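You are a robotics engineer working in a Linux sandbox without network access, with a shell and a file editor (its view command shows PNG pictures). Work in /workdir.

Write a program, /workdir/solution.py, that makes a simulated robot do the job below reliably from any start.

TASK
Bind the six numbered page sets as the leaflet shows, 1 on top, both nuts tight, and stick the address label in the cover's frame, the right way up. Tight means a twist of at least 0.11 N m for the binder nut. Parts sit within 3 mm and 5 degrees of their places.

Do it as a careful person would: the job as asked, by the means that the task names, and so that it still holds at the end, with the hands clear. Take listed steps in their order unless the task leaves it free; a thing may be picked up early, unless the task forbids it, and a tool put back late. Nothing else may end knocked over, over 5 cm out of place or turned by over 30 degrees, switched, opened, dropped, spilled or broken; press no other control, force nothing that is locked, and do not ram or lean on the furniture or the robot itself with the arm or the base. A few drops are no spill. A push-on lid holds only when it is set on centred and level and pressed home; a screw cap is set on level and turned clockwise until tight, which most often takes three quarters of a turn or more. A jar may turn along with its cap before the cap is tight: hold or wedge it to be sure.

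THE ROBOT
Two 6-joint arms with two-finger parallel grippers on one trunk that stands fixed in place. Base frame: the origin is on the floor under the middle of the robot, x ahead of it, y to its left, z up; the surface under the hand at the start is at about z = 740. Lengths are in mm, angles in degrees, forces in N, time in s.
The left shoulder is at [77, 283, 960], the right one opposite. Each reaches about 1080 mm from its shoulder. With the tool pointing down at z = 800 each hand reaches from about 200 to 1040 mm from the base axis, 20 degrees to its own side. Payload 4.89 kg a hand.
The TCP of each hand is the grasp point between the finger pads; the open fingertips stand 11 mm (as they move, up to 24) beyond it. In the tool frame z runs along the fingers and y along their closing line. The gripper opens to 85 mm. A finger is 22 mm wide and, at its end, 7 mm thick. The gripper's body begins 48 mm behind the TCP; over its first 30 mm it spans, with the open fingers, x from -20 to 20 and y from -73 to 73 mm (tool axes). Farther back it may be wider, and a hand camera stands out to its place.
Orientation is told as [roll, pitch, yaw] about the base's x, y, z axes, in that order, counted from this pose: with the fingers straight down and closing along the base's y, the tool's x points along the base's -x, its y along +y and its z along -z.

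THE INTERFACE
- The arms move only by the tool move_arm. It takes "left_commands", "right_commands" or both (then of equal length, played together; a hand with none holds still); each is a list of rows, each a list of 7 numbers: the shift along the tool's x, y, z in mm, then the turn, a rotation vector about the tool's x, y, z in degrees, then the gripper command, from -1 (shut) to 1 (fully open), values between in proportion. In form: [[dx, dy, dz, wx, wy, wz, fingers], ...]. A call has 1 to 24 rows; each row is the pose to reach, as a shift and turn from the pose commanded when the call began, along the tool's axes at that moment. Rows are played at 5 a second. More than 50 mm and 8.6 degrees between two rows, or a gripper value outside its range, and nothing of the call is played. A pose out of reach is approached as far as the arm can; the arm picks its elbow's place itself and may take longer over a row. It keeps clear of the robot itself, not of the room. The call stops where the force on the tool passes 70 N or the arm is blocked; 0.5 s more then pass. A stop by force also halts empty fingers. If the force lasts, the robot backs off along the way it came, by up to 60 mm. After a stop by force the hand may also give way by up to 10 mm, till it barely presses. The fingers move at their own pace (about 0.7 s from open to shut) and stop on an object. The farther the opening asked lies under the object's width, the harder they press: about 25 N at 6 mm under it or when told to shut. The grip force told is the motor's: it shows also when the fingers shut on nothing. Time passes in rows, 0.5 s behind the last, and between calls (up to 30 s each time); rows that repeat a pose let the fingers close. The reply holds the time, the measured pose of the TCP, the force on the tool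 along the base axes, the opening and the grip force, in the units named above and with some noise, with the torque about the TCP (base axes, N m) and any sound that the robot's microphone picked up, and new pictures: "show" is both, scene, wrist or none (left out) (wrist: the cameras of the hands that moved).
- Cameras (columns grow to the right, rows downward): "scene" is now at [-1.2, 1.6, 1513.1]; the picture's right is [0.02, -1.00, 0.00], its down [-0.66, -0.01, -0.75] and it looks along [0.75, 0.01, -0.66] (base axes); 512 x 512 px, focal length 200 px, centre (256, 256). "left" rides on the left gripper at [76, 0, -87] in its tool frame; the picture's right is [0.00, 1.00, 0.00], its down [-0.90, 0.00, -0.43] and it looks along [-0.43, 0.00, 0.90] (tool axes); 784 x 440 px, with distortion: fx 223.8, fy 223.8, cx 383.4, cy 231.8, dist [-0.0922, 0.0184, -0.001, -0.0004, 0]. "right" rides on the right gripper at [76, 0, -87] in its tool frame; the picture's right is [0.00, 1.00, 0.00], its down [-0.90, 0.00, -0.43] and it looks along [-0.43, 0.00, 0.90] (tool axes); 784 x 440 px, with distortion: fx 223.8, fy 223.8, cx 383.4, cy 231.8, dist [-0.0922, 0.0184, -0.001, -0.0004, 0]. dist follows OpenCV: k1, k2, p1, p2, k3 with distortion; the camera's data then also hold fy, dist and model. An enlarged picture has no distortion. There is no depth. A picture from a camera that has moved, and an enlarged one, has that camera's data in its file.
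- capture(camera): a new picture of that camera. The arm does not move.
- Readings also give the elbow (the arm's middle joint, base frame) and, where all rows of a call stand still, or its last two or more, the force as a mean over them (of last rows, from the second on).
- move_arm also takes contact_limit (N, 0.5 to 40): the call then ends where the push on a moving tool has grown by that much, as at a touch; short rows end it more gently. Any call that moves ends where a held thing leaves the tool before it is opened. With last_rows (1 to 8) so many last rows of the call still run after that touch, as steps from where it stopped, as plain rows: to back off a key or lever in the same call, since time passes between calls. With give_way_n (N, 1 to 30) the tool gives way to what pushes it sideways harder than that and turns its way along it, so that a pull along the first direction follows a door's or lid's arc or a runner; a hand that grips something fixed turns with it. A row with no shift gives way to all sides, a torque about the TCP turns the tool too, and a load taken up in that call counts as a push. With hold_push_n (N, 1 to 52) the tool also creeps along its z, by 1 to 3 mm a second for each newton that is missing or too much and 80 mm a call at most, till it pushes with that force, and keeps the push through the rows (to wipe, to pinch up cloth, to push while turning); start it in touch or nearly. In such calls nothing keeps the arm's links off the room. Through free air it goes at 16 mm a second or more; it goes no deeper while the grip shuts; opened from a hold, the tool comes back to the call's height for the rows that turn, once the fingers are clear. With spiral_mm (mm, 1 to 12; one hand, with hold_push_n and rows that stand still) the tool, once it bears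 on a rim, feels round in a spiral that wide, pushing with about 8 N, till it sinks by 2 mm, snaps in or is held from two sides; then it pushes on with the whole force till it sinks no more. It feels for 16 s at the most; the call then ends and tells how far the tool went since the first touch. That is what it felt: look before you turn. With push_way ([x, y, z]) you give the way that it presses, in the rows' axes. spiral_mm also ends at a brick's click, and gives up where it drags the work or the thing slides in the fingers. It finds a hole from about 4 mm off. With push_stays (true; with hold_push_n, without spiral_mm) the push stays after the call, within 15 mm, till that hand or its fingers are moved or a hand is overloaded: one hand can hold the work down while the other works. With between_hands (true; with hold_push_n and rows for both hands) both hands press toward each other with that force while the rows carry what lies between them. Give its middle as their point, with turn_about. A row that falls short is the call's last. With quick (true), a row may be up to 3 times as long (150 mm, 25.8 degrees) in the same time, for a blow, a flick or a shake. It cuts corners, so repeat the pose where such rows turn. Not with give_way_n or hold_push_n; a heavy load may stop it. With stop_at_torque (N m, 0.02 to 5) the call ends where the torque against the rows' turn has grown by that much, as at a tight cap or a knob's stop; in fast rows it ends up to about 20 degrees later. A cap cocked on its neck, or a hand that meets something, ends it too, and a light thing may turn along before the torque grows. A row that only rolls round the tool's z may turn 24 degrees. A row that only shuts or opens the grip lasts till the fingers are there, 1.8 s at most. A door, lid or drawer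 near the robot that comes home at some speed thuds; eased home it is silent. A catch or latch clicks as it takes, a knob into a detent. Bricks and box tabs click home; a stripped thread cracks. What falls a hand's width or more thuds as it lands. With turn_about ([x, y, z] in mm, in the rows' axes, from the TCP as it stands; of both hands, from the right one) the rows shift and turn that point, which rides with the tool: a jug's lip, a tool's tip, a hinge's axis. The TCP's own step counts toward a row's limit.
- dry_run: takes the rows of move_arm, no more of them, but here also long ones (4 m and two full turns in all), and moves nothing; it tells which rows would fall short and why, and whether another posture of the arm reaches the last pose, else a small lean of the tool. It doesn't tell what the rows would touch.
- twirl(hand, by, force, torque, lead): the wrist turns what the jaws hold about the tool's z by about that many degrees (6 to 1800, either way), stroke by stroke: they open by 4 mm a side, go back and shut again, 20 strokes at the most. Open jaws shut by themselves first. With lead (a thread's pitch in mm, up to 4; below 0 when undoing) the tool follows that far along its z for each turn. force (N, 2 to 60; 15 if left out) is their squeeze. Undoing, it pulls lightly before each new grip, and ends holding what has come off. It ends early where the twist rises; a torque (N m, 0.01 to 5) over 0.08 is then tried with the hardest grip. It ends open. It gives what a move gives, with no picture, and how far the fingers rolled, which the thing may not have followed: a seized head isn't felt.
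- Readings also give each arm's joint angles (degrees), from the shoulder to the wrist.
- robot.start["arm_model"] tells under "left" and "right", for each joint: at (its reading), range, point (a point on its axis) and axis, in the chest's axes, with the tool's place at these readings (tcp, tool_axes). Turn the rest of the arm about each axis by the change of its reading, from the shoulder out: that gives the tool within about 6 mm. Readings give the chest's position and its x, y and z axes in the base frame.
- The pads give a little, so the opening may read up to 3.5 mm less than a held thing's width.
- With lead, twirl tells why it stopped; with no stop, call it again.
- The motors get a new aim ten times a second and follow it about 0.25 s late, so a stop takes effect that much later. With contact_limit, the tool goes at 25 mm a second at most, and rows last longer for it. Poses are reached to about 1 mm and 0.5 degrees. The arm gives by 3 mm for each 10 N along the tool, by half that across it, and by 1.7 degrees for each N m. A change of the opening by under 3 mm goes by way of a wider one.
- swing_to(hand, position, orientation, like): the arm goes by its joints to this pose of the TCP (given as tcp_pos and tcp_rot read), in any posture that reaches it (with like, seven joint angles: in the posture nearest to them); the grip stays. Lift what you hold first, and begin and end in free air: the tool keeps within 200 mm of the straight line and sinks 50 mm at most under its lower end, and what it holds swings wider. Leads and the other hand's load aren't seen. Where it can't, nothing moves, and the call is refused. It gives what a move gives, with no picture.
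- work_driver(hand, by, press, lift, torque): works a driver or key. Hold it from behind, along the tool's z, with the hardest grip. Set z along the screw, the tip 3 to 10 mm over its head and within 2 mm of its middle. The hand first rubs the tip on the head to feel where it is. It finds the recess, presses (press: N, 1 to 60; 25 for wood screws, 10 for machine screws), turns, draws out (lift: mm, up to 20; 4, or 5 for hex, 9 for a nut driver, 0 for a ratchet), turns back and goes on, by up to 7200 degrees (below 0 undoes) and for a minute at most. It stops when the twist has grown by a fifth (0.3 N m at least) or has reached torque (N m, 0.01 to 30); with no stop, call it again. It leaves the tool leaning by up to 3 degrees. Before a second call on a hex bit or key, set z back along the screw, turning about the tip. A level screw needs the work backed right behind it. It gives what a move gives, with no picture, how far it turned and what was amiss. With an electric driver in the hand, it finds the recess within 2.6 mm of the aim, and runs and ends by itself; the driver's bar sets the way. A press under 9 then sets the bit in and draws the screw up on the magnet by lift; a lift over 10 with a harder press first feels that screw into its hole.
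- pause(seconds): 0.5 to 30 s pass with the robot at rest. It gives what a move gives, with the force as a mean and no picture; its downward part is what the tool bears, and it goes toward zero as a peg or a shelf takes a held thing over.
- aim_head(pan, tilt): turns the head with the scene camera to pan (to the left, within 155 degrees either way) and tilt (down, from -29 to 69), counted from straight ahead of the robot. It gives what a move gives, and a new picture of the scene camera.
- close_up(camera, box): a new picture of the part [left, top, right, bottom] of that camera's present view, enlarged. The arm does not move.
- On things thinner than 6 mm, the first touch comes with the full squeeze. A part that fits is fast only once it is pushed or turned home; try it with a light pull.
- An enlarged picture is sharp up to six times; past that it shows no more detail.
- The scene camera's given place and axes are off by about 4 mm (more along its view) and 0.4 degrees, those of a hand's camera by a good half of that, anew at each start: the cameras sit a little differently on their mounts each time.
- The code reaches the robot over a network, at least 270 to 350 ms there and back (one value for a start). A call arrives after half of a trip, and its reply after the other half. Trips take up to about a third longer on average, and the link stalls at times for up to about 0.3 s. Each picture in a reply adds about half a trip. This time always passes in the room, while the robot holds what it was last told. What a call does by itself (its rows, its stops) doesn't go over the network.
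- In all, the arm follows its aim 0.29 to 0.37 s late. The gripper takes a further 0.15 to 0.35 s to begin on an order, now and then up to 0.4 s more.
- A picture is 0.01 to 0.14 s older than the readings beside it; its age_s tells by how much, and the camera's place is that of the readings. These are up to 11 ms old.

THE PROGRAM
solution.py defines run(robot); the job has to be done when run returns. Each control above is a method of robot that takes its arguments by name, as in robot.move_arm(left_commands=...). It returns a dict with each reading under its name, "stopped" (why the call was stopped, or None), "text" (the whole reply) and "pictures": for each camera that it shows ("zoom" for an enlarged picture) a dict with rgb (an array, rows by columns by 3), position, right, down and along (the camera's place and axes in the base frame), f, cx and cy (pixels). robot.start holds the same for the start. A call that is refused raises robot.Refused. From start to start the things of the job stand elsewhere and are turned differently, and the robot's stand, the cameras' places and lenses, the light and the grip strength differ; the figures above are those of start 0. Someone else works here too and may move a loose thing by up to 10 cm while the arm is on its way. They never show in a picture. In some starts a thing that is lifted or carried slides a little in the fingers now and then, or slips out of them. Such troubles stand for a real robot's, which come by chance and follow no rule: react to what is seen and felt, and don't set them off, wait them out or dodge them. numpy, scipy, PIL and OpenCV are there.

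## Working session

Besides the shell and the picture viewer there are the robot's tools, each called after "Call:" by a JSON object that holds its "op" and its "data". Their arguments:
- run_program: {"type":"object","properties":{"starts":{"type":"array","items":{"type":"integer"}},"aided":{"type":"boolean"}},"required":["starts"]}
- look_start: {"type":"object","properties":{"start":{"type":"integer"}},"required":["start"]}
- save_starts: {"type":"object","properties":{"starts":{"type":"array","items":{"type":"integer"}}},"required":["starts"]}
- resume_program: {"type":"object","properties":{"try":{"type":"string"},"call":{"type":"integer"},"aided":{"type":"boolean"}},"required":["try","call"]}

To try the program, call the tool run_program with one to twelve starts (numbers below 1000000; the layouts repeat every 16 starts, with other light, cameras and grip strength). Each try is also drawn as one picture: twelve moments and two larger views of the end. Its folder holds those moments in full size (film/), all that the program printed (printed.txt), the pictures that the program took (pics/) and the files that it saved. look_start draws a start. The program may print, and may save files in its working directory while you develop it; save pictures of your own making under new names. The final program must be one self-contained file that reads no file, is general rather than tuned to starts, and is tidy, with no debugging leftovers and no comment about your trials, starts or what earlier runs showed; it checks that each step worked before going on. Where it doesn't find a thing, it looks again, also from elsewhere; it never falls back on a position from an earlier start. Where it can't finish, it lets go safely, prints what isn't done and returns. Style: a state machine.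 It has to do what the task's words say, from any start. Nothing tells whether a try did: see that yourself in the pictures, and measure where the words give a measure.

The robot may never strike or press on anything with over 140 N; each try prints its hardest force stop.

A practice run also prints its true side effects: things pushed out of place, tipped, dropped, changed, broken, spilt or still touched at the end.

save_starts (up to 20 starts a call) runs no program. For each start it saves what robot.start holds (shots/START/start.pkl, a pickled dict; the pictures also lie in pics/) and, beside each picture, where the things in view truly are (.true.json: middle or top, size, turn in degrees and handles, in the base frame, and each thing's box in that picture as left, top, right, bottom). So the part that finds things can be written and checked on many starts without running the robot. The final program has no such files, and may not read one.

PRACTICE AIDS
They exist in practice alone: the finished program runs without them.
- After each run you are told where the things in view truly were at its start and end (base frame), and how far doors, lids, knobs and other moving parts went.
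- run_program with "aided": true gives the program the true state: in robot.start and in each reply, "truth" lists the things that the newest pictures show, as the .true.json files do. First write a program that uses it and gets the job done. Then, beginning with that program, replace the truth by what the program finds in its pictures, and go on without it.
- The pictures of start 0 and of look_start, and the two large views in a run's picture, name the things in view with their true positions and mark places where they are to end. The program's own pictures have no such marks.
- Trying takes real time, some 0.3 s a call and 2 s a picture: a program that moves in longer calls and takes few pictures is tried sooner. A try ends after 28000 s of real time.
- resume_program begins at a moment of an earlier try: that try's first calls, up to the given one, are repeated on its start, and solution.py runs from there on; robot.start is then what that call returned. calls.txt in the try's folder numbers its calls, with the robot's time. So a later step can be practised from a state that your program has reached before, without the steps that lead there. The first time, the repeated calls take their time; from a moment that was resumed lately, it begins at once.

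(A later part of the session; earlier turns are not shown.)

```bash
cd /workdir; sed -n 1,430p src/d_job.py
```

```text
# ---------------------------------------------------------------- the job

# A loose part: how it is found, its sizes, where its holes are and its shape as spheres, both along its x axis.
Kind = namedtuple("Kind", "name shape least turns thick width opening holes spheres")
CLAMP_BAR = Kind("clamp bar", BAR, 1.22, 90, BAR_THICK, BAR_WIDTH, 30.0, (-POST_ASIDE, POST_ASIDE),
                 [(a, 0, 5, 9) for a in range(-66, 67, 22)])
BINDER_NUT = Kind("nut", NUT, 1.05, 0, NUT_THICK, NUT_WIDTH, 38.0, (0,), [(0, 0, 7, 10)])
ATTEMPTS = 6                        # at one step, before the job is given up
ROLL_TILTS = range(36, -55, -15)    # the hand's tilts as it rolls a nut by a quarter turn
FINGER_MARKS = {"under one finger": -1, "under the other finger": 1}    # where a pinch met an unseen thing

# A way to hold a part: the hand, its pose counted from the part, where it takes the part,
# and the heading at which it sets it on the binder.
Grasp = namedtuple("Grasp", "hand grip pick heading")


def nearer_hand(point):
    return min((RIGHT, LEFT), key=lambda hand: norm(point - SHOULDER[hand]))


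def spheres_at(pose, kind):
    return np.array([(*pose.at(*sphere[:3]), sphere[3]) for sphere in kind.spheres])


def approach(hand, pose):
    """The corridor along the fingers."""
    return corridor(hand, pose, -pose.R[:, 2])


class Job:
    """The state machine. Each state does one step, checks it and returns the next state."""

    def __init__(self, robot):
        self.rig = Rig(robot)
        self.posts = None           # midway between the posts' tips, x away from the robot
        self.rack = self.slots = None
        self.print = None           # the shape of the label's print
        self.frame = None           # the frame on the cover
        self.grasp = None           # how the part in hand is held
        self.nut_tilt = 0           # of the nut last seen: 0 if upright, 90 on its rim, 180 if overturned
        self.calibrated = False
        self.sheets_on = 0
        self.bar_on = False
        self.turned = {}            # how far the nut on each side's post has been turned
        self.loose = []             # the sides whose nuts are to be tightened, in turn
        self.label_laid = self.label_on = False

    def run(self):
        state, setbacks = self.survey, Counter()
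        while state:
            try:
                state = state()
            except Setback as setback:
                print(f"{state.__name__}: {setback}")
                step = tuple(self.undone())
                setbacks[step] += 1
                if state == self.finish:
                    break
                state = self.recover if setbacks[step] < ATTEMPTS else self.finish
        undone = self.undone()
        print("Not done: " + ", ".join(undone) if undone else "The binder is bound and labelled.")

    def undone(self):
        steps = [sheet.name for sheet in SHEETS[self.sheets_on:]] + ["clamp bar"] * (not self.bar_on)
        steps += ["nut"] * (2 - len(self.turned)) + ["tightening"] * bool(self.loose)
        return steps + ["label"] * (not self.label_on)

    def next_step(self):
        if not self.calibrated:
            return self.survey
        if self.sheets_on < len(SHEETS):
            return self.thread_sheet if self.grasp else self.pick_sheet
        if not self.bar_on:
            return self.set_bar if self.grasp else self.pick_bar
        if self.loose:
            return self.turn_nut
        if len(self.turned) < 2:
            return self.pick_nut if not self.grasp else self.right_nut if self.nut_tilt else self.set_nut
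        if not self.label_laid:
            return self.lay_label if self.grasp else self.peel_label
        return self.finish if self.label_on else self.press_label

    def recover(self):
        """Take stock of what is in hand, draw empty hands back and go on from there."""
        rig = self.rig
        rig.call("pause", seconds=1.0)
        if self.grasp and len(self.turned) < 2 and rig.width(self.grasp.hand) < 0.9:
            print("The part has slipped out of the fingers.")
            self.grasp = None
        for hand in (LEFT, RIGHT):
            if not (self.grasp and self.grasp.hand == hand):
                rig.withdraw(hand)
            elif rig.pose(hand).p[2] > COVER_TOP:
                rig.move(hand, within_reach(hand, rig.aim[hand].moved(25 * Z)), step=5)
        return self.find_sheet if self.next_step() == self.pick_sheet else self.next_step()

    def finish(self):
        """Set down whatever is still in hand, and put both hands out of the way."""
        rig = self.rig
        if self.grasp:
            rig.lower(self.grasp.hand, rig.pose(self.grasp.hand).p[2] - TABLE, 4, step=5)
        for hand in (LEFT, RIGHT):
            rig.withdraw(hand)
        rig.park(LEFT, RIGHT)
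        return None

    # ------------------------------------------------------------ finding things

    def overviews(self):
        """Groups of pictures of the table, with the point each one shows: from the head, then from the hands."""
        rig = self.rig
        rig.park(LEFT, RIGHT)
        points = [vec(860, y, 770) for y in (-500, -150, 200, 500)]
        yield [(rig.look("scene", point, 330), point) for point in points]
        middle = self.posts.p[1] if self.posts else 0.0
        for x, aside in ((980, -30), (900, -330), (700, -150), (900, 300), (700, 200), (780, -560)):
            point = vec(x, middle + aside, TABLE)
            hand = nearer_hand(point)
            if rig.visit(hand, point, -150, 400, 24):
                yield [(rig.look(hand, point, 260), point)]

    def candidates(self, shape, height, angles, least):
        """Places on the table that look like a shape, the likeliest of each group of pictures first."""
        for group in self.overviews():
            hits = [hit for picture, point in group
                    for hit in find(picture, shape, level(*point[:2], height), (290, 250), angles, 3)]
            for hit in sorted(hits, key=lambda hit: -hit.score)[:4]:
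                if hit.score > least:
                    NOTE("candidate", hit.score, hit.pose.p, hit.pose.yaw)
                    yield hit.pose

    def survey(self):
        rig = self.rig
        for hand in (LEFT, RIGHT):
            rig.move(hand, within_reach(hand, rig.aim[hand].at_height(1160)), rig.home(hand))
        rig.aim_head(0, 42)
        binder = next(self.candidates(BINDER, BACK_COVER, span(15, 1), 0.5), None)
        if not binder:
            raise Setback("the binder is not in sight")
        self.set_posts(binder.at_height(POST_RIM) @ level(POST_BEHIND))
        behind = (binder @ level(220)).at_height(TABLE)
        leaflet = find(rig.look("scene", behind.p, 420), LEAFLET, behind, (120, 220), span(30, 3))[0]
        if leaflet.score > 0.5:
            rig.obstacles["leaflet"] = Box(leaflet.pose @ Pose(vec(60, 0, 128), turn(Y, 20)), vec(15, 215, 145))
        for side in (1, -1):
            around = binder @ level(-100, 310 * side)
            rack = find_rack(rig.look("scene", around.at(100, 0, 80), 300), around, (130, 170))
            if rack:
                self.set_rack(*rack)
                return self.calibrate
        raise Setback("the rack's tabs are not in sight")

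    def set_posts(self, posts):
        self.posts = posts
        self.rig.obstacles.update(cradle=block(posts, 29, -90, 122, 808),
                                  stack=block(posts, 14, -154, 107, COVER_TOP + 1, 795),
                                  posts=block(posts, 12, -12, 54, 843))

    def set_rack(self, rack, slots):
        self.rack, self.slots = rack, slots
        full = self.sheets_on < len(SHEETS)
        self.rig.obstacles["rack"] = block(rack, 230, -30, 108 if full else 75, 936 if full else 815)

    def rack_views(self):
        """Pictures of the sheets' tabs: from the left hand, then from the head."""
        rig = self.rig
        middle = self.rack.at_height(915).at(3 * SLOT_PITCH, 0, 0)
        rig.travel(LEFT, Pose(middle + self.rack.R @ vec(-170, 0, 165), tool_axes(self.rack.yaw, 10, 0)))
        rig.fingers(LEFT, 85.0)
        yield rig.look(LEFT, middle, 130)
        rig.park(LEFT)
        yield rig.look("scene", middle, 200)

    def calibrate(self):
        """Learn how each hand's camera sits, and with it the exact places of the posts and the rack."""
        rig = self.rig
        from_head = self.posts.p
        self.calibrate_camera(LEFT)
        rig.head_shift = rig.head_shift + self.posts.p - from_head
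        self.set_rack(self.rack.moved(self.posts.p - from_head), self.slots)
        picture = next(self.rack_views())
        rack = find_rack(picture, self.rack, (45, 45))
        NOTE("tabs", rack and np.array([tab_map(picture, rack[0], s, k, *grid((12, 14), 2.0)).max() for s, k in zip(SHEETS, rack[1])]))
        if not rack or rack[1] != self.slots:
            raise Setback("the head and the hand read the tabs differently")
        self.set_rack(*rack)
        self.calibrate_camera(RIGHT)
        self.calibrated = True
        return self.pick_sheet

    def calibrate_camera(self, hand):
        """Look at the posts from several sides, until three views agree."""
        rig = self.rig
        rig.mount[hand] = level()
        sightings = []
        for view in ((90, 165, 15), (-90, 165, 15), WATCHING, (-60, 190, 21), (60, 190, 21), (130, 220, 27)):
            if not rig.visit(hand, self.posts.p, *view):
                continue
            picture = rig.look(hand, self.posts.p, 55 if sightings else 70)
            tips = find_post_tips(picture, self.posts, 16 if sightings else 25)
            if not tips:
                continue
            self.set_posts(pair_pose(*tips, Z))
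            for earlier in itertools.combinations(sightings, 2):
                fit = fit_mount([*earlier, (picture.camera, tips)], self.posts)
                if fit:
                    rig.mount[hand] = fit[0]
                    self.set_posts(fit[1])
                    return
            sightings.append((picture.camera, tips))
        raise Setback("the posts are not in sight")

    def follow_posts(self, picture):
        """The binder has some play in its cradle, so the posts are measured anew for each part."""
        tips = find_post_tips(picture, self.posts, 6)
        NOTE("posts", tips and pair_pose(*tips, Z).p - self.posts.p, tips and norm(tips[1] - tips[0]))
        if tips and abs(norm(tips[1] - tips[0]) - 2 * POST_ASIDE) < 1.5:
            self.set_posts(pair_pose(*tips, Z))

    # ------------------------------------------------------------ page sets and cover

    def over_posts(self, height, behind=0.0):
        """A sheet's pose with its holes at a height over the posts and its held edge raised."""
        return self.posts.at_height(height) @ Pose(behind * X, turn(Y, 13))

    def watch_posts(self):
        """Have the right hand look down on the posts."""
        rig = self.rig
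        view = rig.viewpoint(RIGHT, self.posts.p, *WATCHING)
        if norm(view.p - rig.pose(RIGHT).p) > 25:
            rig.travel(RIGHT, view)

    def find_sheet(self):
        """Look for a sheet that was missed or lost: in the rack, and if it is not there, on the binder."""
        for picture in self.rack_views():
            slot = find_slot(picture, self.rack, SHEETS[self.sheets_on], self.slots[:self.sheets_on + 1])
            if slot is not None:
                self.slots[self.sheets_on] = slot
                return self.pick_sheet
        return self.check_sheet

    def pick_sheet(self):
        rig = self.rig
        self.watch_posts()
        slot = self.slots[self.sheets_on]
        top = (self.rack @ level(slot * SLOT_PITCH - 2)).at_height(FIRST_SLOT_TOP + slot * SLOT_RISE)
        standing = top @ Pose((HOLE_INSET - SHEET_DEPTH) * Z, turn(Y, 90))

        def lifted(shift, lean):
            foot = standing.at(HOLE_INSET, 0, 0) + top.R @ shift
            return Pose(foot, top.R @ turn(Y, 90 - lean)) @ level(-HOLE_INSET)

        for aslant in (0, 10, 20, 30):
            axes = turn(X, -aslant) @ tool_axes(0, 0, 90)
            pick = top @ Pose(-18.5 * Z - FINGERTIP * axes[:, 2], axes)
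            if reachable(LEFT, lifted(20 * Z, 1.5) @ standing.inverse() @ pick, 8):
                break
        hovers = [top @ Pose(shift, turn(Y, -lean)) @ top.inverse() @ pick
                  for shift, lean in ((vec(-30, 0, 95), 18), (vec(0, 0, 42), 6))]
        rig.opening[LEFT] = 22.0
        rig.travel(LEFT, within_reach(LEFT, hovers[0]))
        rig.move(LEFT, hovers[1])
        if rig.touch(LEFT, pick, 8, step=15) is not None:
            raise Setback("the fingers met something over the rack")
        if not 0.9 < rig.fingers(LEFT, 0) < 4.5:
            raise Setback("no sheet is between the fingers")
        self.grasp = Grasp(LEFT, standing.inverse() @ rig.pose(LEFT), pick, self.posts.yaw)
        ways = [lifted(vec(*shift), lean) for shift, lean in (
            ((0, 0, 20), 1.5), ((0, 0, 44), 4), ((6, 0, 80), 10), ((5, 0, 125), 25), ((0, 0, 185), 45))]
        ways += [self.posts.at_height(height) @ Pose(vec(x, y, 0), turn(Y, slope))
                 for x, y, height, slope in ((-175, 200, 970, 25), (-175, 60, 950, 14), (-130, 0, 875, 13))]
        ways.append(self.over_posts(857, -34))
        rig.move(LEFT, *[within_reach(LEFT, way @ self.grasp.grip) for way in ways])
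        return self.thread_sheet

    def measure_sheet(self):
        """Hold the sheet just short of the posts, and see where both are. Returns the grip."""
        rig = self.rig
        hover = self.over_posts(855, -34) @ self.grasp.grip
        if norm(hover.p - rig.pose(LEFT).p) > 8:
            rig.move(LEFT, rig.aim[LEFT].at_height(hover.p[2]), hover, step=10)
        face = rig.pose(LEFT) @ self.grasp.grip.inverse() @ level(z=SHEET_THICK / 2)
        picture = rig.look(RIGHT, (face.p + self.posts.p) / 2, 65)
        self.follow_posts(picture)
        holes = find_holes(picture, face @ level(4), 16, 10, range(-3, 22, 3))
        if not holes:
            raise Setback("the sheet's holes are not in sight")
        NOTE("holes", holes.p - face.p, holes.yaw - face.yaw)
        self.grasp = self.grasp._replace(grip=(holes @ level(z=-SHEET_THICK / 2)).inverse() @ rig.pose(LEFT))
        return self.grasp.grip

    def thread_sheet(self):
        rig = self.rig
        self.watch_posts()
        for offset in ((0, 0), (0, 0), (-1.3, 0), (1.3, 0), (0, 1.3), (0, -1.3)):
            grip = self.measure_sheet()
            rig.move(LEFT, self.over_posts(846, -22) @ grip, self.over_posts(844, -12) @ grip)
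            rig.settle(LEFT, self.over_posts(840.5) @ level(*offset) @ grip, grip.inverse().p)
            free = rig.torque(LEFT, rig.pose(LEFT).p)
            rig.shift(LEFT, -14 * Z, step=3, rest=2)
            if abs((rig.torque(LEFT, rig.pose(LEFT).p) - free) @ self.posts.R[:, 1]) < 0.15:
                break
        else:
            raise Setback("the holes do not go over the posts")
        low = self.over_posts(BACK_COVER + self.sheets_on * SHEET_THICK + 2.5)
        rig.shift(LEFT, (low.p[2] - 826.5) * Z, step=4)
        rig.fingers(LEFT, 10)
        self.grasp = None
        clear = low @ level(-50) @ grip
        rig.move(LEFT, clear, step=10)
        raised = self.posts.R @ turn(Y, 15) @ self.posts.R.T @ clear.R
        rig.move(LEFT, Pose(clear.p + self.posts.R @ vec(-90, 60, 100), raised))
        return self.check_sheet

    def check_sheet(self):
        self.watch_posts()
        sheet = SHEETS[self.sheets_on]
        height = BACK_COVER + (self.sheets_on + 1) * SHEET_THICK
        place = (self.posts @ level(HOLE_INSET - SHEET_DEPTH / 2)).at_height(height)
        picture = self.rig.look(RIGHT, place.p, 125)
        hit = find(picture, lying(sheet), place, 15, span(6, 1))[0]
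        NOTE("sheet", sheet.name, hit.score, hit.pose.p - place.p, hit.pose.yaw - place.yaw)
        if hit.score < 0.35 or norm(hit.pose.p - place.p) > 5:
            raise Setback(f"{sheet.name} does not lie in its place")
        self.follow_posts(picture)
        self.sheets_on += 1
        self.set_rack(self.rack, self.slots)
        return self.next_step()

    # ------------------------------------------------------------ picking loose parts

    def labels(self):
        """Places where the label may lie on its feeder, each taken as an obstacle in its turn."""
        for label in self.candidates(LABEL, LABEL_ON_FEEDER, span(60, 3), 0.6):
            self.set_feeder(label)
            yield label

    def set_feeder(self, label):
        self.rig.obstacles.update(feeder=block(label, 112, -14, 62, LABEL_ON_FEEDER), label=Box(label, vec(36, 52, 2)))

    def measure(self, kind, hand, guess, reach):
        """The exact pose of a part within reach of a guess, or None."""
        picture = self.rig.look(hand, guess.p, kind.shape.half[0] / 2 + reach + 10)
        rough = find(picture, kind.shape, guess.at_height(TABLE + kind.thick - 2), reach, span(kind.turns, 3))[0]
        NOTE(kind.name, rough.score, rough.pose.p)
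        if rough.score < 1.0:
            return None
        if kind is CLAMP_BAR:
            holes = find_holes(picture, rough.pose @ level(z=2, yaw=-90), 14, 5)
            return holes and holes.at_height(TABLE) @ level(yaw=90)
        found = find_nut(picture, rough.pose @ level(z=2))
        if not found:
            return None
        self.nut_tilt, nut = found
        NOTE("found", self.nut_tilt, nut.p, nut.yaw)
        return nut.at_height(TABLE)

    def locate(self, kind):
        """Search the table for a part, and make sure of it with a close look."""
        for guess in self.candidates(kind.shape, TABLE + 0.7 * kind.thick, span(kind.turns, 3), kind.least):
            hand = nearer_hand(guess.p)
            for view in ((-150, 220, 27), (0, 220, 9)):
                part = self.rig.visit(hand, guess.p, *view) and self.measure(kind, hand, guess, 45)
                if part:
                    return part
        raise Setback(f"the {kind.name} is not to be found")

    def side(self):
        """The side, left being positive, of the post whose nut is being worked on."""
        return self.loose[0] if self.loose else 1 if self.turned else -1

    def seat(self, kind, heading):
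        """Where the bar or the next nut is to be set on."""
        if kind is CLAMP_BAR:
            return level(*self.posts.p[:2], COVER_TOP, heading)
        return level(*self.posts.at(0, POST_ASIDE * self.side(), 0)[:2], NUT_START, heading)

    def can_reach(self, hand, pose):
        """Whether the arm gets to a pose with its forearm clear of the table."""
        x, _, z = posture(hand, pose)[2]
        return reachable(hand, pose) and (z > TABLE + 80 or x < self.posts.p[0] - TABLE_EDGE - 80)

    def pinches(self, kind, part):
        """Ways to pinch a part, the handiest first: the hand, the grip, the part's pose and headings to set it on."""
        if kind is CLAMP_BAR:
            for tilt, hand, end in itertools.product((15, 5, 25, 35), (RIGHT, LEFT), (0, 180)):
                yield hand, pinch(tilt, 180), part @ level(yaw=end), self.posts.yaw + vec(90, -90)
            return
        choices = itertools.product((RIGHT, LEFT), (0, 10, 18, 25, 32, 40, 48, 56), (0, 180), span(165, 15))
        for hand, tilt, spin, aside in sorted(
                choices, key=lambda c: c[1] + abs(c[3]) / 10 + c[2] / 40 + 12 * (c[0] == LEFT)):
            askew = outward(hand, part.p) + aside - part.yaw
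            if self.nut_tilt != 90 or abs(math.remainder(askew, 180)) <= 7.5:
                yield (hand, level(yaw=askew) @ pinch(tilt, spin), part,
                       outward(hand, self.seat(kind, 0).p) - askew + vec(0, -25, 25))

    def plan_pick(self, kind, part):
        """The first pinch that the arm reaches with room to spare, else the roomiest; or None."""
        rig = self.rig
        best, best_room = None, 5.0
        for hand, grip, lying_at, headings in self.pinches(kind, part):
            ways = approach(hand, lying_at @ grip)
            headings = [heading for heading in headings
                        if all(reachable(hand, (self.seat(kind, heading) @ grip).moved(rise * Z)) for rise in (0, 28))]
            if (headings and all(self.can_reach(hand, way) for way in ways[:2])
                    and all(rig.in_sight(ways[2], part.at(hole, 0, kind.thick)) for hole in kind.holes)):
                rows = [ways[0], *route(hand, ways[0], ways[1:], 15)]
                room = min(rig.room(rows, kind.opening), rig.room(rows, 0, spheres_at(grip.inverse(), kind)) + 5)
                if room > best_room:
                    best, best_room = Grasp(hand, grip, ways[0], headings[0]), room
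            if best_room > 10:
                break
        return best

    def drag_paths(self, kind, part):
        """Shifts that slide a part into the open: back from the binder, along it, then any way."""
        spheres, boxes = spheres_at(level(), kind) * (1, 1, 1, 0.8), self.rig.obstacles.values()
        paths = [np.cumsum([0 * X, back * X, aside * Y, length * turn(Z, angle) @ X], axis=0)
                 for back, aside, length, angle in itertools.product(
                     (0, 55), span(320, 64), (70, 110, 150), range(0, 360, 20))]
        paths.sort(key=lambda path: np.linalg.norm(np.diff(path, axis=0), axis=1).sum()
                   + 10 * max(880, norm((part.p + path[-1] - SHOULDER[RIGHT])[:2])))
        least = min(5, clearance([part], spheres, boxes) - 1)
        for path in paths:
            places = [part.moved(shift) for shift in polyline(path)]
            if (spheres_at(places[-1], kind)[:, 0].min() > self.posts.p[0] - TABLE_EDGE + 35
                    and clearance(places[-1:], spheres, boxes) > 20 and clearance(places, spheres, boxes) > least):
                yield path

    def presses(self, kind, part, least):
```

```bash
cd /workdir; sed -n 431,840p src/d_job.py; cat src/z_dev.py
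```

```text
        """The hands and poses that can put shut fingertips on top of a part."""
        spots = sorted((0.94 * sphere[0] for sphere in kind.spheres), key=abs)
        for tilt, along, hand, aside, spin in itertools.product(
                range(12, 62, 8), spots, (RIGHT, LEFT), (0, -25, 25, -55, 55, -85, 85), (90, 180)):
            point = part.at(along, 0, kind.thick)
            press = pressing(point, tool_axes(outward(hand, point) + aside, tilt, spin))
            if self.can_reach(hand, press) and self.rig.room(approach(hand, press), 0) > least:
                yield hand, press

    def plan_drag(self, kind, part):
        """The hand, its pose on the part, and shifts that bring the part within reach or at least nearer."""
        paths = list(self.drag_paths(kind, part))
        enough = [path for path in paths[:30] if self.plan_pick(kind, part.moved(path[-1]))]
        for least in (8, 1):
            presses = list(self.presses(kind, part, least))
            for path, (hand, press) in itertools.product(enough + paths, presses):
                if all(self.can_reach(hand, press.moved(shift)) for shift in path):
                    rows = [press.moved(shift) for shift in polyline([*path, path[-1] + 40 * Z])]
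                    if self.rig.room(rows, 0) > least:
                        return hand, press, path[1:]
        raise Setback(f"the {kind.name} is out of reach")

    def drag(self, kind, part):
        """Slide a part that cannot be pinched where it lies, with the fingertips on top of it."""
        rig = self.rig
        hand, press, shifts = self.plan_drag(kind, part)
        NOTE("drag", hand, press.p, shifts)
        ways = approach(hand, press)
        rig.park(other(hand))
        rig.opening[hand] = 0.0
        rig.travel(hand, ways[4])
        rig.move(hand, ways[3], ways[2], ways[1], press.moved(7 * Z))
        if rig.touch(hand, press.moved(-7.5 * Z), 3) is None:
            raise Setback(f"the {kind.name} is not under the fingertips")
        rig.wipe(hand, [rig.aim[hand].moved(shift) for shift in shifts], 6)
        rig.move(hand, within_reach(hand, rig.aim[hand].moved(40 * Z)))

    def take_hold(self, hand, kind):
        """Shut the fingers on a part. Returns their opening."""
        if abs(self.rig.fingers(hand, 0) - kind.width + 0.8) > 2.5:
            raise Setback(f"the {kind.name} is not between the fingers")
        return self.rig.width(hand)

    def find_grasp(self, kind):
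        """Find a part, and bring it within reach if need be. Returns a way to pinch it."""
        for _ in range(4):
            part = self.locate(kind)
            grasp = self.plan_pick(kind, part)
            if grasp:
                return grasp
            self.drag(kind, part)
        raise Setback(f"the {kind.name} is still out of reach")

    def pick_part(self, kind):
        rig = self.rig
        if not next(self.labels(), None):
            raise Setback("the label feeder is not in sight")
        grasp = self.find_grasp(kind)
        hand, ways = grasp.hand, approach(grasp.hand, grasp.pick)
        rig.park(other(hand))
        rig.opening[hand] = kind.opening
        rig.travel(hand, ways[4])
        rig.move(hand, ways[3], ways[2])
        part = grasp.pick @ grasp.grip.inverse()
        seen = part if self.nut_tilt == 90 else self.measure(kind, hand, part, 25)
        if not seen or norm(seen.p - part.p) > 8 or norm(turn_vector(part.R.T @ seen.R)) > 8:
            raise Setback(f"the {kind.name} has been moved")
        ways = approach(hand, seen @ grasp.grip)
        rig.move(hand, ways[1])
        if (rig.touch(hand, ways[0], 6, step=5) or 0) > 3:
            for name, side in FINGER_MARKS.items():
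                rig.obstacles[name] = Box(ways[0] @ level(0, side * (kind.opening / 2 + 6), 20), vec(11, 4, 4))
            raise Setback("the fingers came down on something")
        self.take_hold(hand, kind)
        rig.obstacles = {name: box for name, box in rig.obstacles.items() if name not in FINGER_MARKS}
        too_high = (rig.pose(hand) @ grasp.grip.inverse()).p[2] - TABLE
        self.grasp = grasp._replace(grip=grasp.grip.moved(too_high * Z), pick=ways[0])
        rig.move(hand, *ways[1:], step=30)

    def set_on(self, kind, goal, depth):
        """Lower the part in hand over the post tips until it has sunk by a depth, and let go of it."""
        rig = self.rig
        hand, grip = self.grasp[:2]

        def sunk():
            NOTE("sunk", POST_TOP - (rig.pose(hand) @ grip.inverse()).p[2], (rig.pose(hand) @ grip.inverse()).p - goal.p)
            return POST_TOP - (rig.pose(hand) @ grip.inverse()).p[2]

        hover = goal.at_height(POST_TOP + 4) @ grip
        rig.move(hand, hover.moved(5 * Z))
        rig.settle(hand, hover, grip.inverse().p)
        rig.lower(hand, depth + 8, 4, step=2)
        if sunk() < 1.8:
            rig.feel_for_hole(hand)
        if sunk() < depth - 1.2:
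            rig.move(hand, hover.moved(5 * Z))
            raise Setback(f"the {kind.name} does not go over the post")
        rig.fingers(hand, kind.opening)
        self.grasp = None
        rig.move(hand, *corridor(hand, rig.aim[hand])[1:3])

    # ------------------------------------------------------------ clamp bar

    def pick_bar(self):
        self.pick_part(CLAMP_BAR)
        return self.set_bar

    def set_bar(self):
        rig = self.rig
        hand, grip, _, heading = self.grasp
        beside = (self.seat(CLAMP_BAR, heading) @ grip).moved(self.posts.R @ vec(-60, 0, 26))
        rig.travel(hand, corridor(hand, beside)[2], spheres_at(grip.inverse(), CLAMP_BAR))
        rig.move(hand, beside)
        face = rig.pose(hand) @ grip.inverse() @ level(z=BAR_THICK, yaw=-90)
        holes = find_holes(rig.look(hand, face.p, 55), face, 14, 2)
        if not holes:
            raise Setback("the bar's holes are not in sight")
        NOTE("bar in hand", face.inverse().at(*holes.p), holes.yaw - face.yaw)
        self.grasp = self.grasp._replace(grip=(holes @ level(z=-BAR_THICK, yaw=90)).inverse() @ rig.pose(hand))
        seat = self.seat(CLAMP_BAR, self.posts.yaw + 90 * np.sign(math.sin(math.radians(heading - self.posts.yaw))))
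        self.set_on(CLAMP_BAR, seat, POST_TOP - COVER_TOP - 1.5)
        top = seat.moved(BAR_THICK * Z)
        picture = rig.look(hand, top.p, 75)
        hit = find(picture, BAR_ON_COVER, top, 10, span(4, 1))[0]
        NOTE("bar on", hit.score, hit.pose.p - top.p, hit.pose.yaw - top.yaw)
        if hit.score < 0.5 or norm(hit.pose.p - top.p) > 6:
            raise Setback("the bar does not lie on the cover")
        self.follow_posts(picture)
        self.bar_on = True
        return self.pick_nut

    # ------------------------------------------------------------ nuts

    def pick_nut(self):
        self.pick_part(BINDER_NUT)
        return self.next_step()

    def plan_rolls(self):
        """Where to put down the nut in hand, and the hand and the heading with which it can be rolled over there."""
        rig = self.rig
        carrier, grip, pick, _ = self.grasp

        def feasible(hand, poses):
            return all(self.can_reach(hand, pose) for pose in poses) and rig.room(poses, BINDER_NUT.opening) > 12

        for aside, ahead in itertools.product(sorted(span(400, 80), key=abs), (-130, -170, -210)):
            point = self.posts.at_height(TABLE).at(ahead, aside, 0)
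            for hand, heading in itertools.product((RIGHT, LEFT), range(0, 360, 15)):
                place = level(*point, heading + 180 if self.nut_tilt == 90 else (pick @ grip.inverse()).yaw)
                if (feasible(hand, [rolling(point + up * Z, heading, tilt) for up in (10, 70) for tilt in ROLL_TILTS])
                        and feasible(carrier, corridor(carrier, place @ grip))):
                    if find(rig.look("scene", point, 200), NUT, place.moved(9 * Z), 50)[0].score < BINDER_NUT.least:
                        return place, hand, heading
                    break
        raise Setback("there is no room to turn the nut over")

    def right_nut(self):
        """Put a nut that is not upright down in the open, and roll it onto its collar, a quarter turn at a time."""
        rig = self.rig
        carrier, grip = self.grasp[:2]
        rig.park(carrier)
        place, hand, heading = self.plan_rolls()
        NOTE("rolls", place.p, place.yaw, hand, heading)
        ways = corridor(carrier, place @ grip)
        rig.travel(carrier, ways[3], spheres_at(grip.inverse(), BINDER_NUT))
        rig.move(carrier, ways[2], ways[1])
        self.put_down(carrier)
        rig.move(carrier, *ways[1:4])
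        rig.park(other(hand))
        rig.opening[hand] = BINDER_NUT.opening
        rig.travel(hand, rolling(place.p + 70 * Z, heading, ROLL_TILTS[0]))
        for back, height in ((3, 14.5),) if self.nut_tilt == 90 else ((0, 10), (6.5, 14.5)):
            point = level(*place.p, heading).at(-back, 0, height)
            rig.move(hand, rolling(point + 14 * Z, heading, ROLL_TILTS[0]))
            rig.touch(hand, rolling(point, heading, ROLL_TILTS[0]), 5)
            self.take_hold(hand, BINDER_NUT)
            rig.move(hand, *[rolling(point + 30 * Z, heading, tilt) for tilt in ROLL_TILTS])
            self.put_down(hand)
            rig.move(hand, *[rolling(point + 60 * Z, heading, tilt) for tilt in ROLL_TILTS[::-1]])
        return self.pick_nut

    def put_down(self, hand):
        """Lower the nut in a hand until it meets the table, and let go."""
        self.rig.lower(hand, 40, 3)
        self.rig.fingers(hand, BINDER_NUT.opening)
        self.grasp = None

    def gauge_nut(self):
        """Touch the cover with the nut, to learn how deep it sits in the fingers. Returns the grip."""
        rig = self.rig
        hand, grip, _, heading = self.grasp
        ways = corridor(hand, self.seat(BINDER_NUT, heading).at_height(COVER_TOP).moved(-45 * X) @ grip)
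        rig.travel(hand, ways[3], spheres_at(grip.inverse(), BINDER_NUT))
        rig.move(hand, ways[2], ways[1], ways[0].moved(10 * Z))
        if rig.lower(hand, 18, 3, step=2) is None:
            raise Setback("the nut does not meet the cover")
        NOTE("gauge", rig.pose(hand).p[2] - ways[0].p[2])
        grip = grip.moved((rig.pose(hand).p[2] - ways[0].p[2]) * Z)
        rig.move(hand, ways[0].moved(34 * Z))
        return grip

    def set_nut(self):
        rig = self.rig
        hand, _, _, heading = self.grasp
        grip = self.gauge_nut()
        rig.move(hand, (self.seat(BINDER_NUT, heading) @ grip).moved(20 * Z))
        top = rig.pose(hand) @ grip.inverse() @ level(z=NUT_THICK)
        hole = find(rig.look(hand, top.p, 25), NUT_HOLE, top, 8)[0]
        NOTE("nut in hand", hole.score, top.inverse().at(*hole.pose.p))
        if hole.score < 0.3:
            raise Setback("the nut's hole is not in sight")
        self.grasp = self.grasp._replace(grip=grip.moved(-top.inverse().at(*hole.pose.p)))
        self.set_on(BINDER_NUT, self.seat(BINDER_NUT, heading), POST_TOP - NUT_START)
        self.follow_nut(hand, NUT_START)
        side = self.side()
        self.loose = [side, -side, side] if self.turned else [side]     # tightening one nut eases the other
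        self.turned[side] = 0.0
        return self.turn_nut

    def follow_nut(self, hand, height):
        """See that the nut sits on its post at this height, and where the post now is."""
        top = self.seat(BINDER_NUT, 0).at_height(height + NUT_THICK)
        hole = find(self.rig.look(hand, top.p, 25), NUT_HOLE, top, 6)[0]
        NOTE("nut on post", hole.score, hole.pose.p - top.p)
        if hole.score < 0.3:
            raise Setback("the nut is not on its post")
        self.set_posts(self.posts.moved(hole.pose.p - top.p))

    def plan_strokes(self, post):
        """The hand, its grip and the headings between which it turns the nut, whole eighths of a turn apart."""
        hands = sorted((RIGHT, LEFT), key=lambda hand: norm(self.rig.pose(hand).p - post))
        for tilt, hand in itertools.product((0, 8, 14, 20, 26, 32), hands):
            middle, grip = outward(hand, post), pinch(tilt, 0)
            for half in (112.5, 90, 67.5):
                poses = [level(*post[:2], NUT_START, middle + aside) @ grip for aside in span(half, 15)]
                if (all(reachable(hand, pose, 8) for pose in poses)
                        and self.rig.room([pose.moved(20 * Z) for pose in poses], BINDER_NUT.opening) > 8):
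                    return hand, grip, middle + half, middle - half
        raise Setback("no hand can turn the nut")

    def turn_nut(self):
        """Turn a nut briskly while it runs free, then in small steps with the twist measured."""
        rig, side = self.rig, self.side()
        post, seated = self.seat(BINDER_NUT, 0).p, COVER_TOP + BAR_THICK
        hand, grip, first, last = self.plan_strokes(post)

        def holding(heading, ahead=0.0):
            sunk = THREAD_PITCH * (self.turned[side] + ahead) / 360
            return level(*post[:2], max(seated, NUT_START - sunk), heading) @ grip

        def screw(start, end, **options):
            """Returns the heading reached."""
            rows = route(hand, rig.aim[hand], [holding(angle, start - angle) for angle in stages(start, end, 8)])
            if rig.play(hand, rows + rows[-1:] * 2, **options):
                middle = (start + end) / 2
                end = middle + (level(yaw=-middle) @ rig.pose(hand) @ grip.inverse()).yaw
            self.turned[side] += start - end
            return end

        rig.park(other(hand))
        rig.opening[hand] = BINDER_NUT.opening
        ways = corridor(hand, holding(first))
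        rig.travel(hand, ways[2])
        rig.move(hand, ways[1])
        rig.move(hand, ways[0], step=8, rest=3)
        heading, narrowest, greatest = first, self.take_hold(hand, BINDER_NUT), 0.0
        easy_steps = 0 if self.turned[side] else 3
        for _ in range(70):
            if heading <= last:
                rig.fingers(hand, BINDER_NUT.opening)
                rig.follow(hand, [holding(angle) for angle in stages(last, first, 22) + [first] * 3], quick=True)
                heading, narrowest = first, self.take_hold(hand, BINDER_NUT)
            if easy_steps >= 3:
                heading = screw(heading, last, stop_at_torque=0.09)
                easy_steps = 0 if rig.now["stopped"] else 3
                continue
            heading = screw(heading, max(last, heading - 5))
            twist = rig.twist(hand, post)
            NOTE("creep", side, self.turned[side], twist)
            greatest, narrowest = max(greatest, twist), min(narrowest, rig.width(hand))
            riding_over_corners = rig.width(hand) > narrowest + 1.2
            if greatest >= (TIGHT if riding_over_corners else WELL_TIGHT):
                break
            easy_steps = easy_steps + 1 if abs(twist) < TIGHT / 2 and not riding_over_corners else 0
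        else:
            raise Setback("the nut does not get tight")
        rig.fingers(hand, BINDER_NUT.opening)
        rig.move(hand, *corridor(hand, rig.aim[hand])[1:3])
        self.follow_nut(hand, seated)
        self.loose.pop(0)
        return self.next_step()

    # ------------------------------------------------------------ label

    def fingertips(self, *point):
        """The left hand's pose with its shut fingertips at a point over the frame."""
        for tilt in range(12, 45, 3):
            axes = tool_axes(outward(LEFT, self.frame.p), tilt, -90)
            if reachable(LEFT, Pose(self.frame.at(30, -42, 20) - FINGERTIP * axes[:, 2], axes), 8):
                break
        return pressing(self.frame.at(*point), axes)

    def watch_frame(self):
        """Have the left hand look down on the cover, and measure the frame. Returns the picture."""
        rig = self.rig
        guess = (self.posts @ level(-FRAME_AHEAD)).at_height(COVER_TOP)
        rig.opening[LEFT] = 85.0
        rig.travel(LEFT, rig.viewpoint(LEFT, guess.p, -150, 215, 18))
        picture = rig.look(LEFT, guess.p, 70)
        frame = find(picture, FRAME, guess, 10, span(4, 0.5))[0]
        NOTE("frame", frame.score, frame.pose.p - guess.p, frame.pose.yaw - guess.yaw)
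        if frame.score < 0.4:
            raise Setback("the frame is not in sight")
        self.frame = frame.pose
        return picture

    def locate_label(self):
        """Search for the label, make sure of it with a close look and learn its print."""
        rig = self.rig
        for guess in self.labels():
            if rig.visit(RIGHT, guess.p, 90, 210, 15):
                rough = find(rig.look(RIGHT, guess.p, 130), LABEL, guess, 110, span(45, 3))[0]
                picture = rig.look(RIGHT, rough.pose.p, 70)
                exact = find(picture, LABEL_EDGES, rough.pose, 8, span(5, 0.5))[0]
                NOTE("label", rough.score, exact.score, exact.pose.p, exact.pose.yaw)
                if rough.score > 0.55 and exact.score > 0.35:
                    self.set_feeder(exact.pose)
                    self.print = printed(picture, exact.pose)
                    return exact.pose
        raise Setback("the label is not to be found")

    def peel_label(self):
        rig = self.rig
        label, grip = self.locate_label(), label_grip(67)
        rig.opening[RIGHT] = 24.0
        rig.travel(RIGHT, label @ level(-70, 0, 90) @ grip)
        rig.move(RIGHT, label @ level(-55, 0, 45) @ grip)
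        again = find(rig.look(RIGHT, label.p, 60), self.print, label, 10, span(4, 1))[0]
        NOTE("label again", again.score, again.pose.p - label.p, again.pose.yaw - label.yaw)
        if again.score < 0.45 or norm(again.pose.p - label.p) > 7:
            raise Setback("the feeder has been moved")
        rig.move(RIGHT, label @ level(-45) @ grip)
        if rig.touch(RIGHT, label @ grip, 5, step=5) is not None:
            raise Setback("the fingers met something at the feeder")
        rig.fingers(RIGHT, 0)
        self.grasp = Grasp(RIGHT, label_grip(72), label @ grip, self.posts.yaw)
        peeling = [label @ Pose(vec(0, -10, rise), turn(X, -roll)) @ level(0, 10) @ grip
                   for roll, rise in ((4, 0), (8, 0), (12, 0), (14, 2), (14, 5), (14, 10), (12, 20), (0, 70))]
        rig.move(RIGHT, *peeling, step=5)
        return self.lay_label

    def lay_label(self):
        """Lay the label's free end in the frame, pin it with the other hand and draw the fingers out."""
        rig = self.rig
        self.watch_frame()
        frame, grip = self.frame, self.grasp.grip
        wanted = frame @ level(0.4, 0.4, 1.5)
        aim = wanted @ level(z=8.5)
        rig.move(RIGHT, aim @ level(-70, -60, 60) @ grip, aim @ level(z=36) @ grip)
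        for _ in range(5):
            rig.move(RIGHT, aim @ grip, step=6)
            label = find(rig.look(LEFT, frame.p, 70), self.print, wanted, 22, span(15, 0.5))[0]
            NOTE("print", label.score, frame.inverse().at(*label.pose.p), label.pose.yaw - frame.yaw)
            if label.score < 0.45:
                self.grasp = None
                raise Setback("the label is not in the fingers")
            if norm(label.pose.p - wanted.p) < 1.0 and abs(label.pose.yaw - wanted.yaw) < 1.6:
                break
            aim = wanted @ label.pose.inverse() @ aim
        rig.opening[LEFT] = 0.0
        rig.move(LEFT, within_reach(LEFT, self.fingertips(6, 35, 70)), self.fingertips(6, 20, 16))
        if rig.lower(LEFT, 22, 3) is None:
            raise Setback("the fingertips do not meet the label")
        rig.play(LEFT, [rig.aim[LEFT]] * 8, push_stays=True, **rig.pushing(LEFT, 20))
        rig.fingers(RIGHT, 5)
        self.grasp, self.label_laid = None, True
        rig.shift(RIGHT, frame.R @ vec(-11, -26, 0), step=1.2)
        rig.move(RIGHT, rig.aim[RIGHT] @ level(z=-50), (rig.aim[RIGHT] @ level(z=-100)).moved(vec(0, -100, 60)))
        return self.press_label

    def press_label(self):
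        rig = self.rig
        rig.opening[LEFT] = 0.0
        for aside in (20, 0, -20, -39, 39):
            rig.shift(LEFT, 14 * Z)
            rig.move(LEFT, *[self.fingertips(-24, aside, z) for z in (9, 2)], step=15)
            rig.wipe(LEFT, [self.fingertips(27, aside, 0)], 6)
        rig.move(LEFT, rig.aim[LEFT].moved(15 * Z), within_reach(LEFT, self.fingertips(0, 35, 70)))
        return self.inspect

    def inspect(self):
        picture = self.watch_frame()
        label = find(picture, self.print, self.frame.moved(0.3 * Z), 10, span(8, 0.5))[0]
        NOTE("end", label.score, self.frame.inverse().at(*label.pose.p), label.pose.yaw - self.frame.yaw)
        if label.score < 0.45:
            raise Setback("the label does not lie flat in the frame")
        self.label_on = norm(label.pose.p - self.frame.p) < 3 and abs(label.pose.yaw - self.frame.yaw) < 5
        if not self.label_on:
            print("The label is stuck off the frame's middle.")
        return self.finish


def run(robot):
    Job(robot).run()


# ---- dev tail
import pickle, traceback, base64
np.set_printoptions(precision=2, suppress=True, linewidth=200)
LOG = open('log.txt', 'w')
NCALL = [0]
def NOTE(*a):
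    print('   #', *[round(v, 3) if isinstance(v, float) else v for v in a], file=LOG, flush=True)
_call = Rig.call
def call(self, control, **kw):
    r = _call(self, control, **kw)
    NCALL[0] += 1
    if r.get('time', 0) > 2300: raise SystemExit('too long')
    hs = [h for h in (LEFT, RIGHT) if h + '_commands' in kw]
    if hs:
        h = hs[0]
        print(NCALL[0], r['time'], h[0], len(kw[h + '_commands']), r[h + '_tcp_pos'], r[h + '_tcp_rot'], 'F', r[h + '_contact_force'], 'T', r[h + '_ft_torque'], 'w', r[h + '_width'], r[h + '_finger_force'],
              (r['stopped'] or '')[:110], *[l for l in r['text'].split('\n') if 'sound' in l.lower() or 'microphone' in l.lower()], file=LOG, flush=True)
    else:
        print(NCALL[0], r.get('time'), control, kw.get('camera', ''), *([r[kw['camera'] + k] for k in ('_tcp_pos', '_tcp_rot')] if kw.get('camera', 'scene') != 'scene' else []), file=LOG, flush=True)
    for t in self.now.pop('truth', []) if self.now is not self.robot.start else []:
        TRUTH[t['name'], t['centre'][2] > 825] = t
        key = (t['name'], tuple(t['centre']), t['yaw'], t['tilt'])
        if key not in SEEN:
            SEEN.add(key); print('      T', *key, t['foot_top_z'], file=LOG, flush=True)
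    return r
SEEN = set()
TRUTH = {}
Rig.call = call
def wrap(name):
    f = getattr(Job, name)
    def g(self):
        print('==', name, 'after call', NCALL[0], file=LOG, flush=True)
        d = {k: v for k, v in self.__dict__.items() if k not in ('rig', 'print')}
        r = {k: v for k, v in self.rig.__dict__.items() if k not in ('robot', 'now', 'lens')}
        r['lens'] = {c: {k: (v if k != 'rgb' else v.shape) for k, v in l.items()} for c, l in self.rig.lens.items()}
        with np.printoptions(precision=6, threshold=99999, linewidth=99999):
            print(NCALL[0], repr((name, d, r)).replace('\n', ' '), file=open('states.txt', 'a'))
        try:
            return f(self)
        except Setback as e:
            print('!! SETBACK', name, e, file=LOG, flush=True); raise
    g.__name__ = name
    setattr(Job, name, g)
for n in STATES if 'STATES' in globals() else 'recover finish survey calibrate find_sheet pick_sheet thread_sheet check_sheet find_feeder pick_bar set_bar pick_nut right_nut set_nut turn_nut peel_label lay_label press_label inspect'.split():
    if hasattr(Job, n): wrap(n)
array = np.array
float32 = np.float32
RESUME = None
def run(robot):
    if RESUME:
        robot.start = {**robot.pause(seconds=0.5), 'pictures': {}}
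    job = Job(robot)
    if RESUME:
        NCALL[0], (name, d, r) = RESUME
        NCALL[0] += 1
        for l in r['lens'].values(): l['rgb'] = np.zeros(l['rgb'], np.uint8)
        job.__dict__.update(d); job.rig.__dict__.update(r)
        job.survey = getattr(job, name)
    job.run()
```

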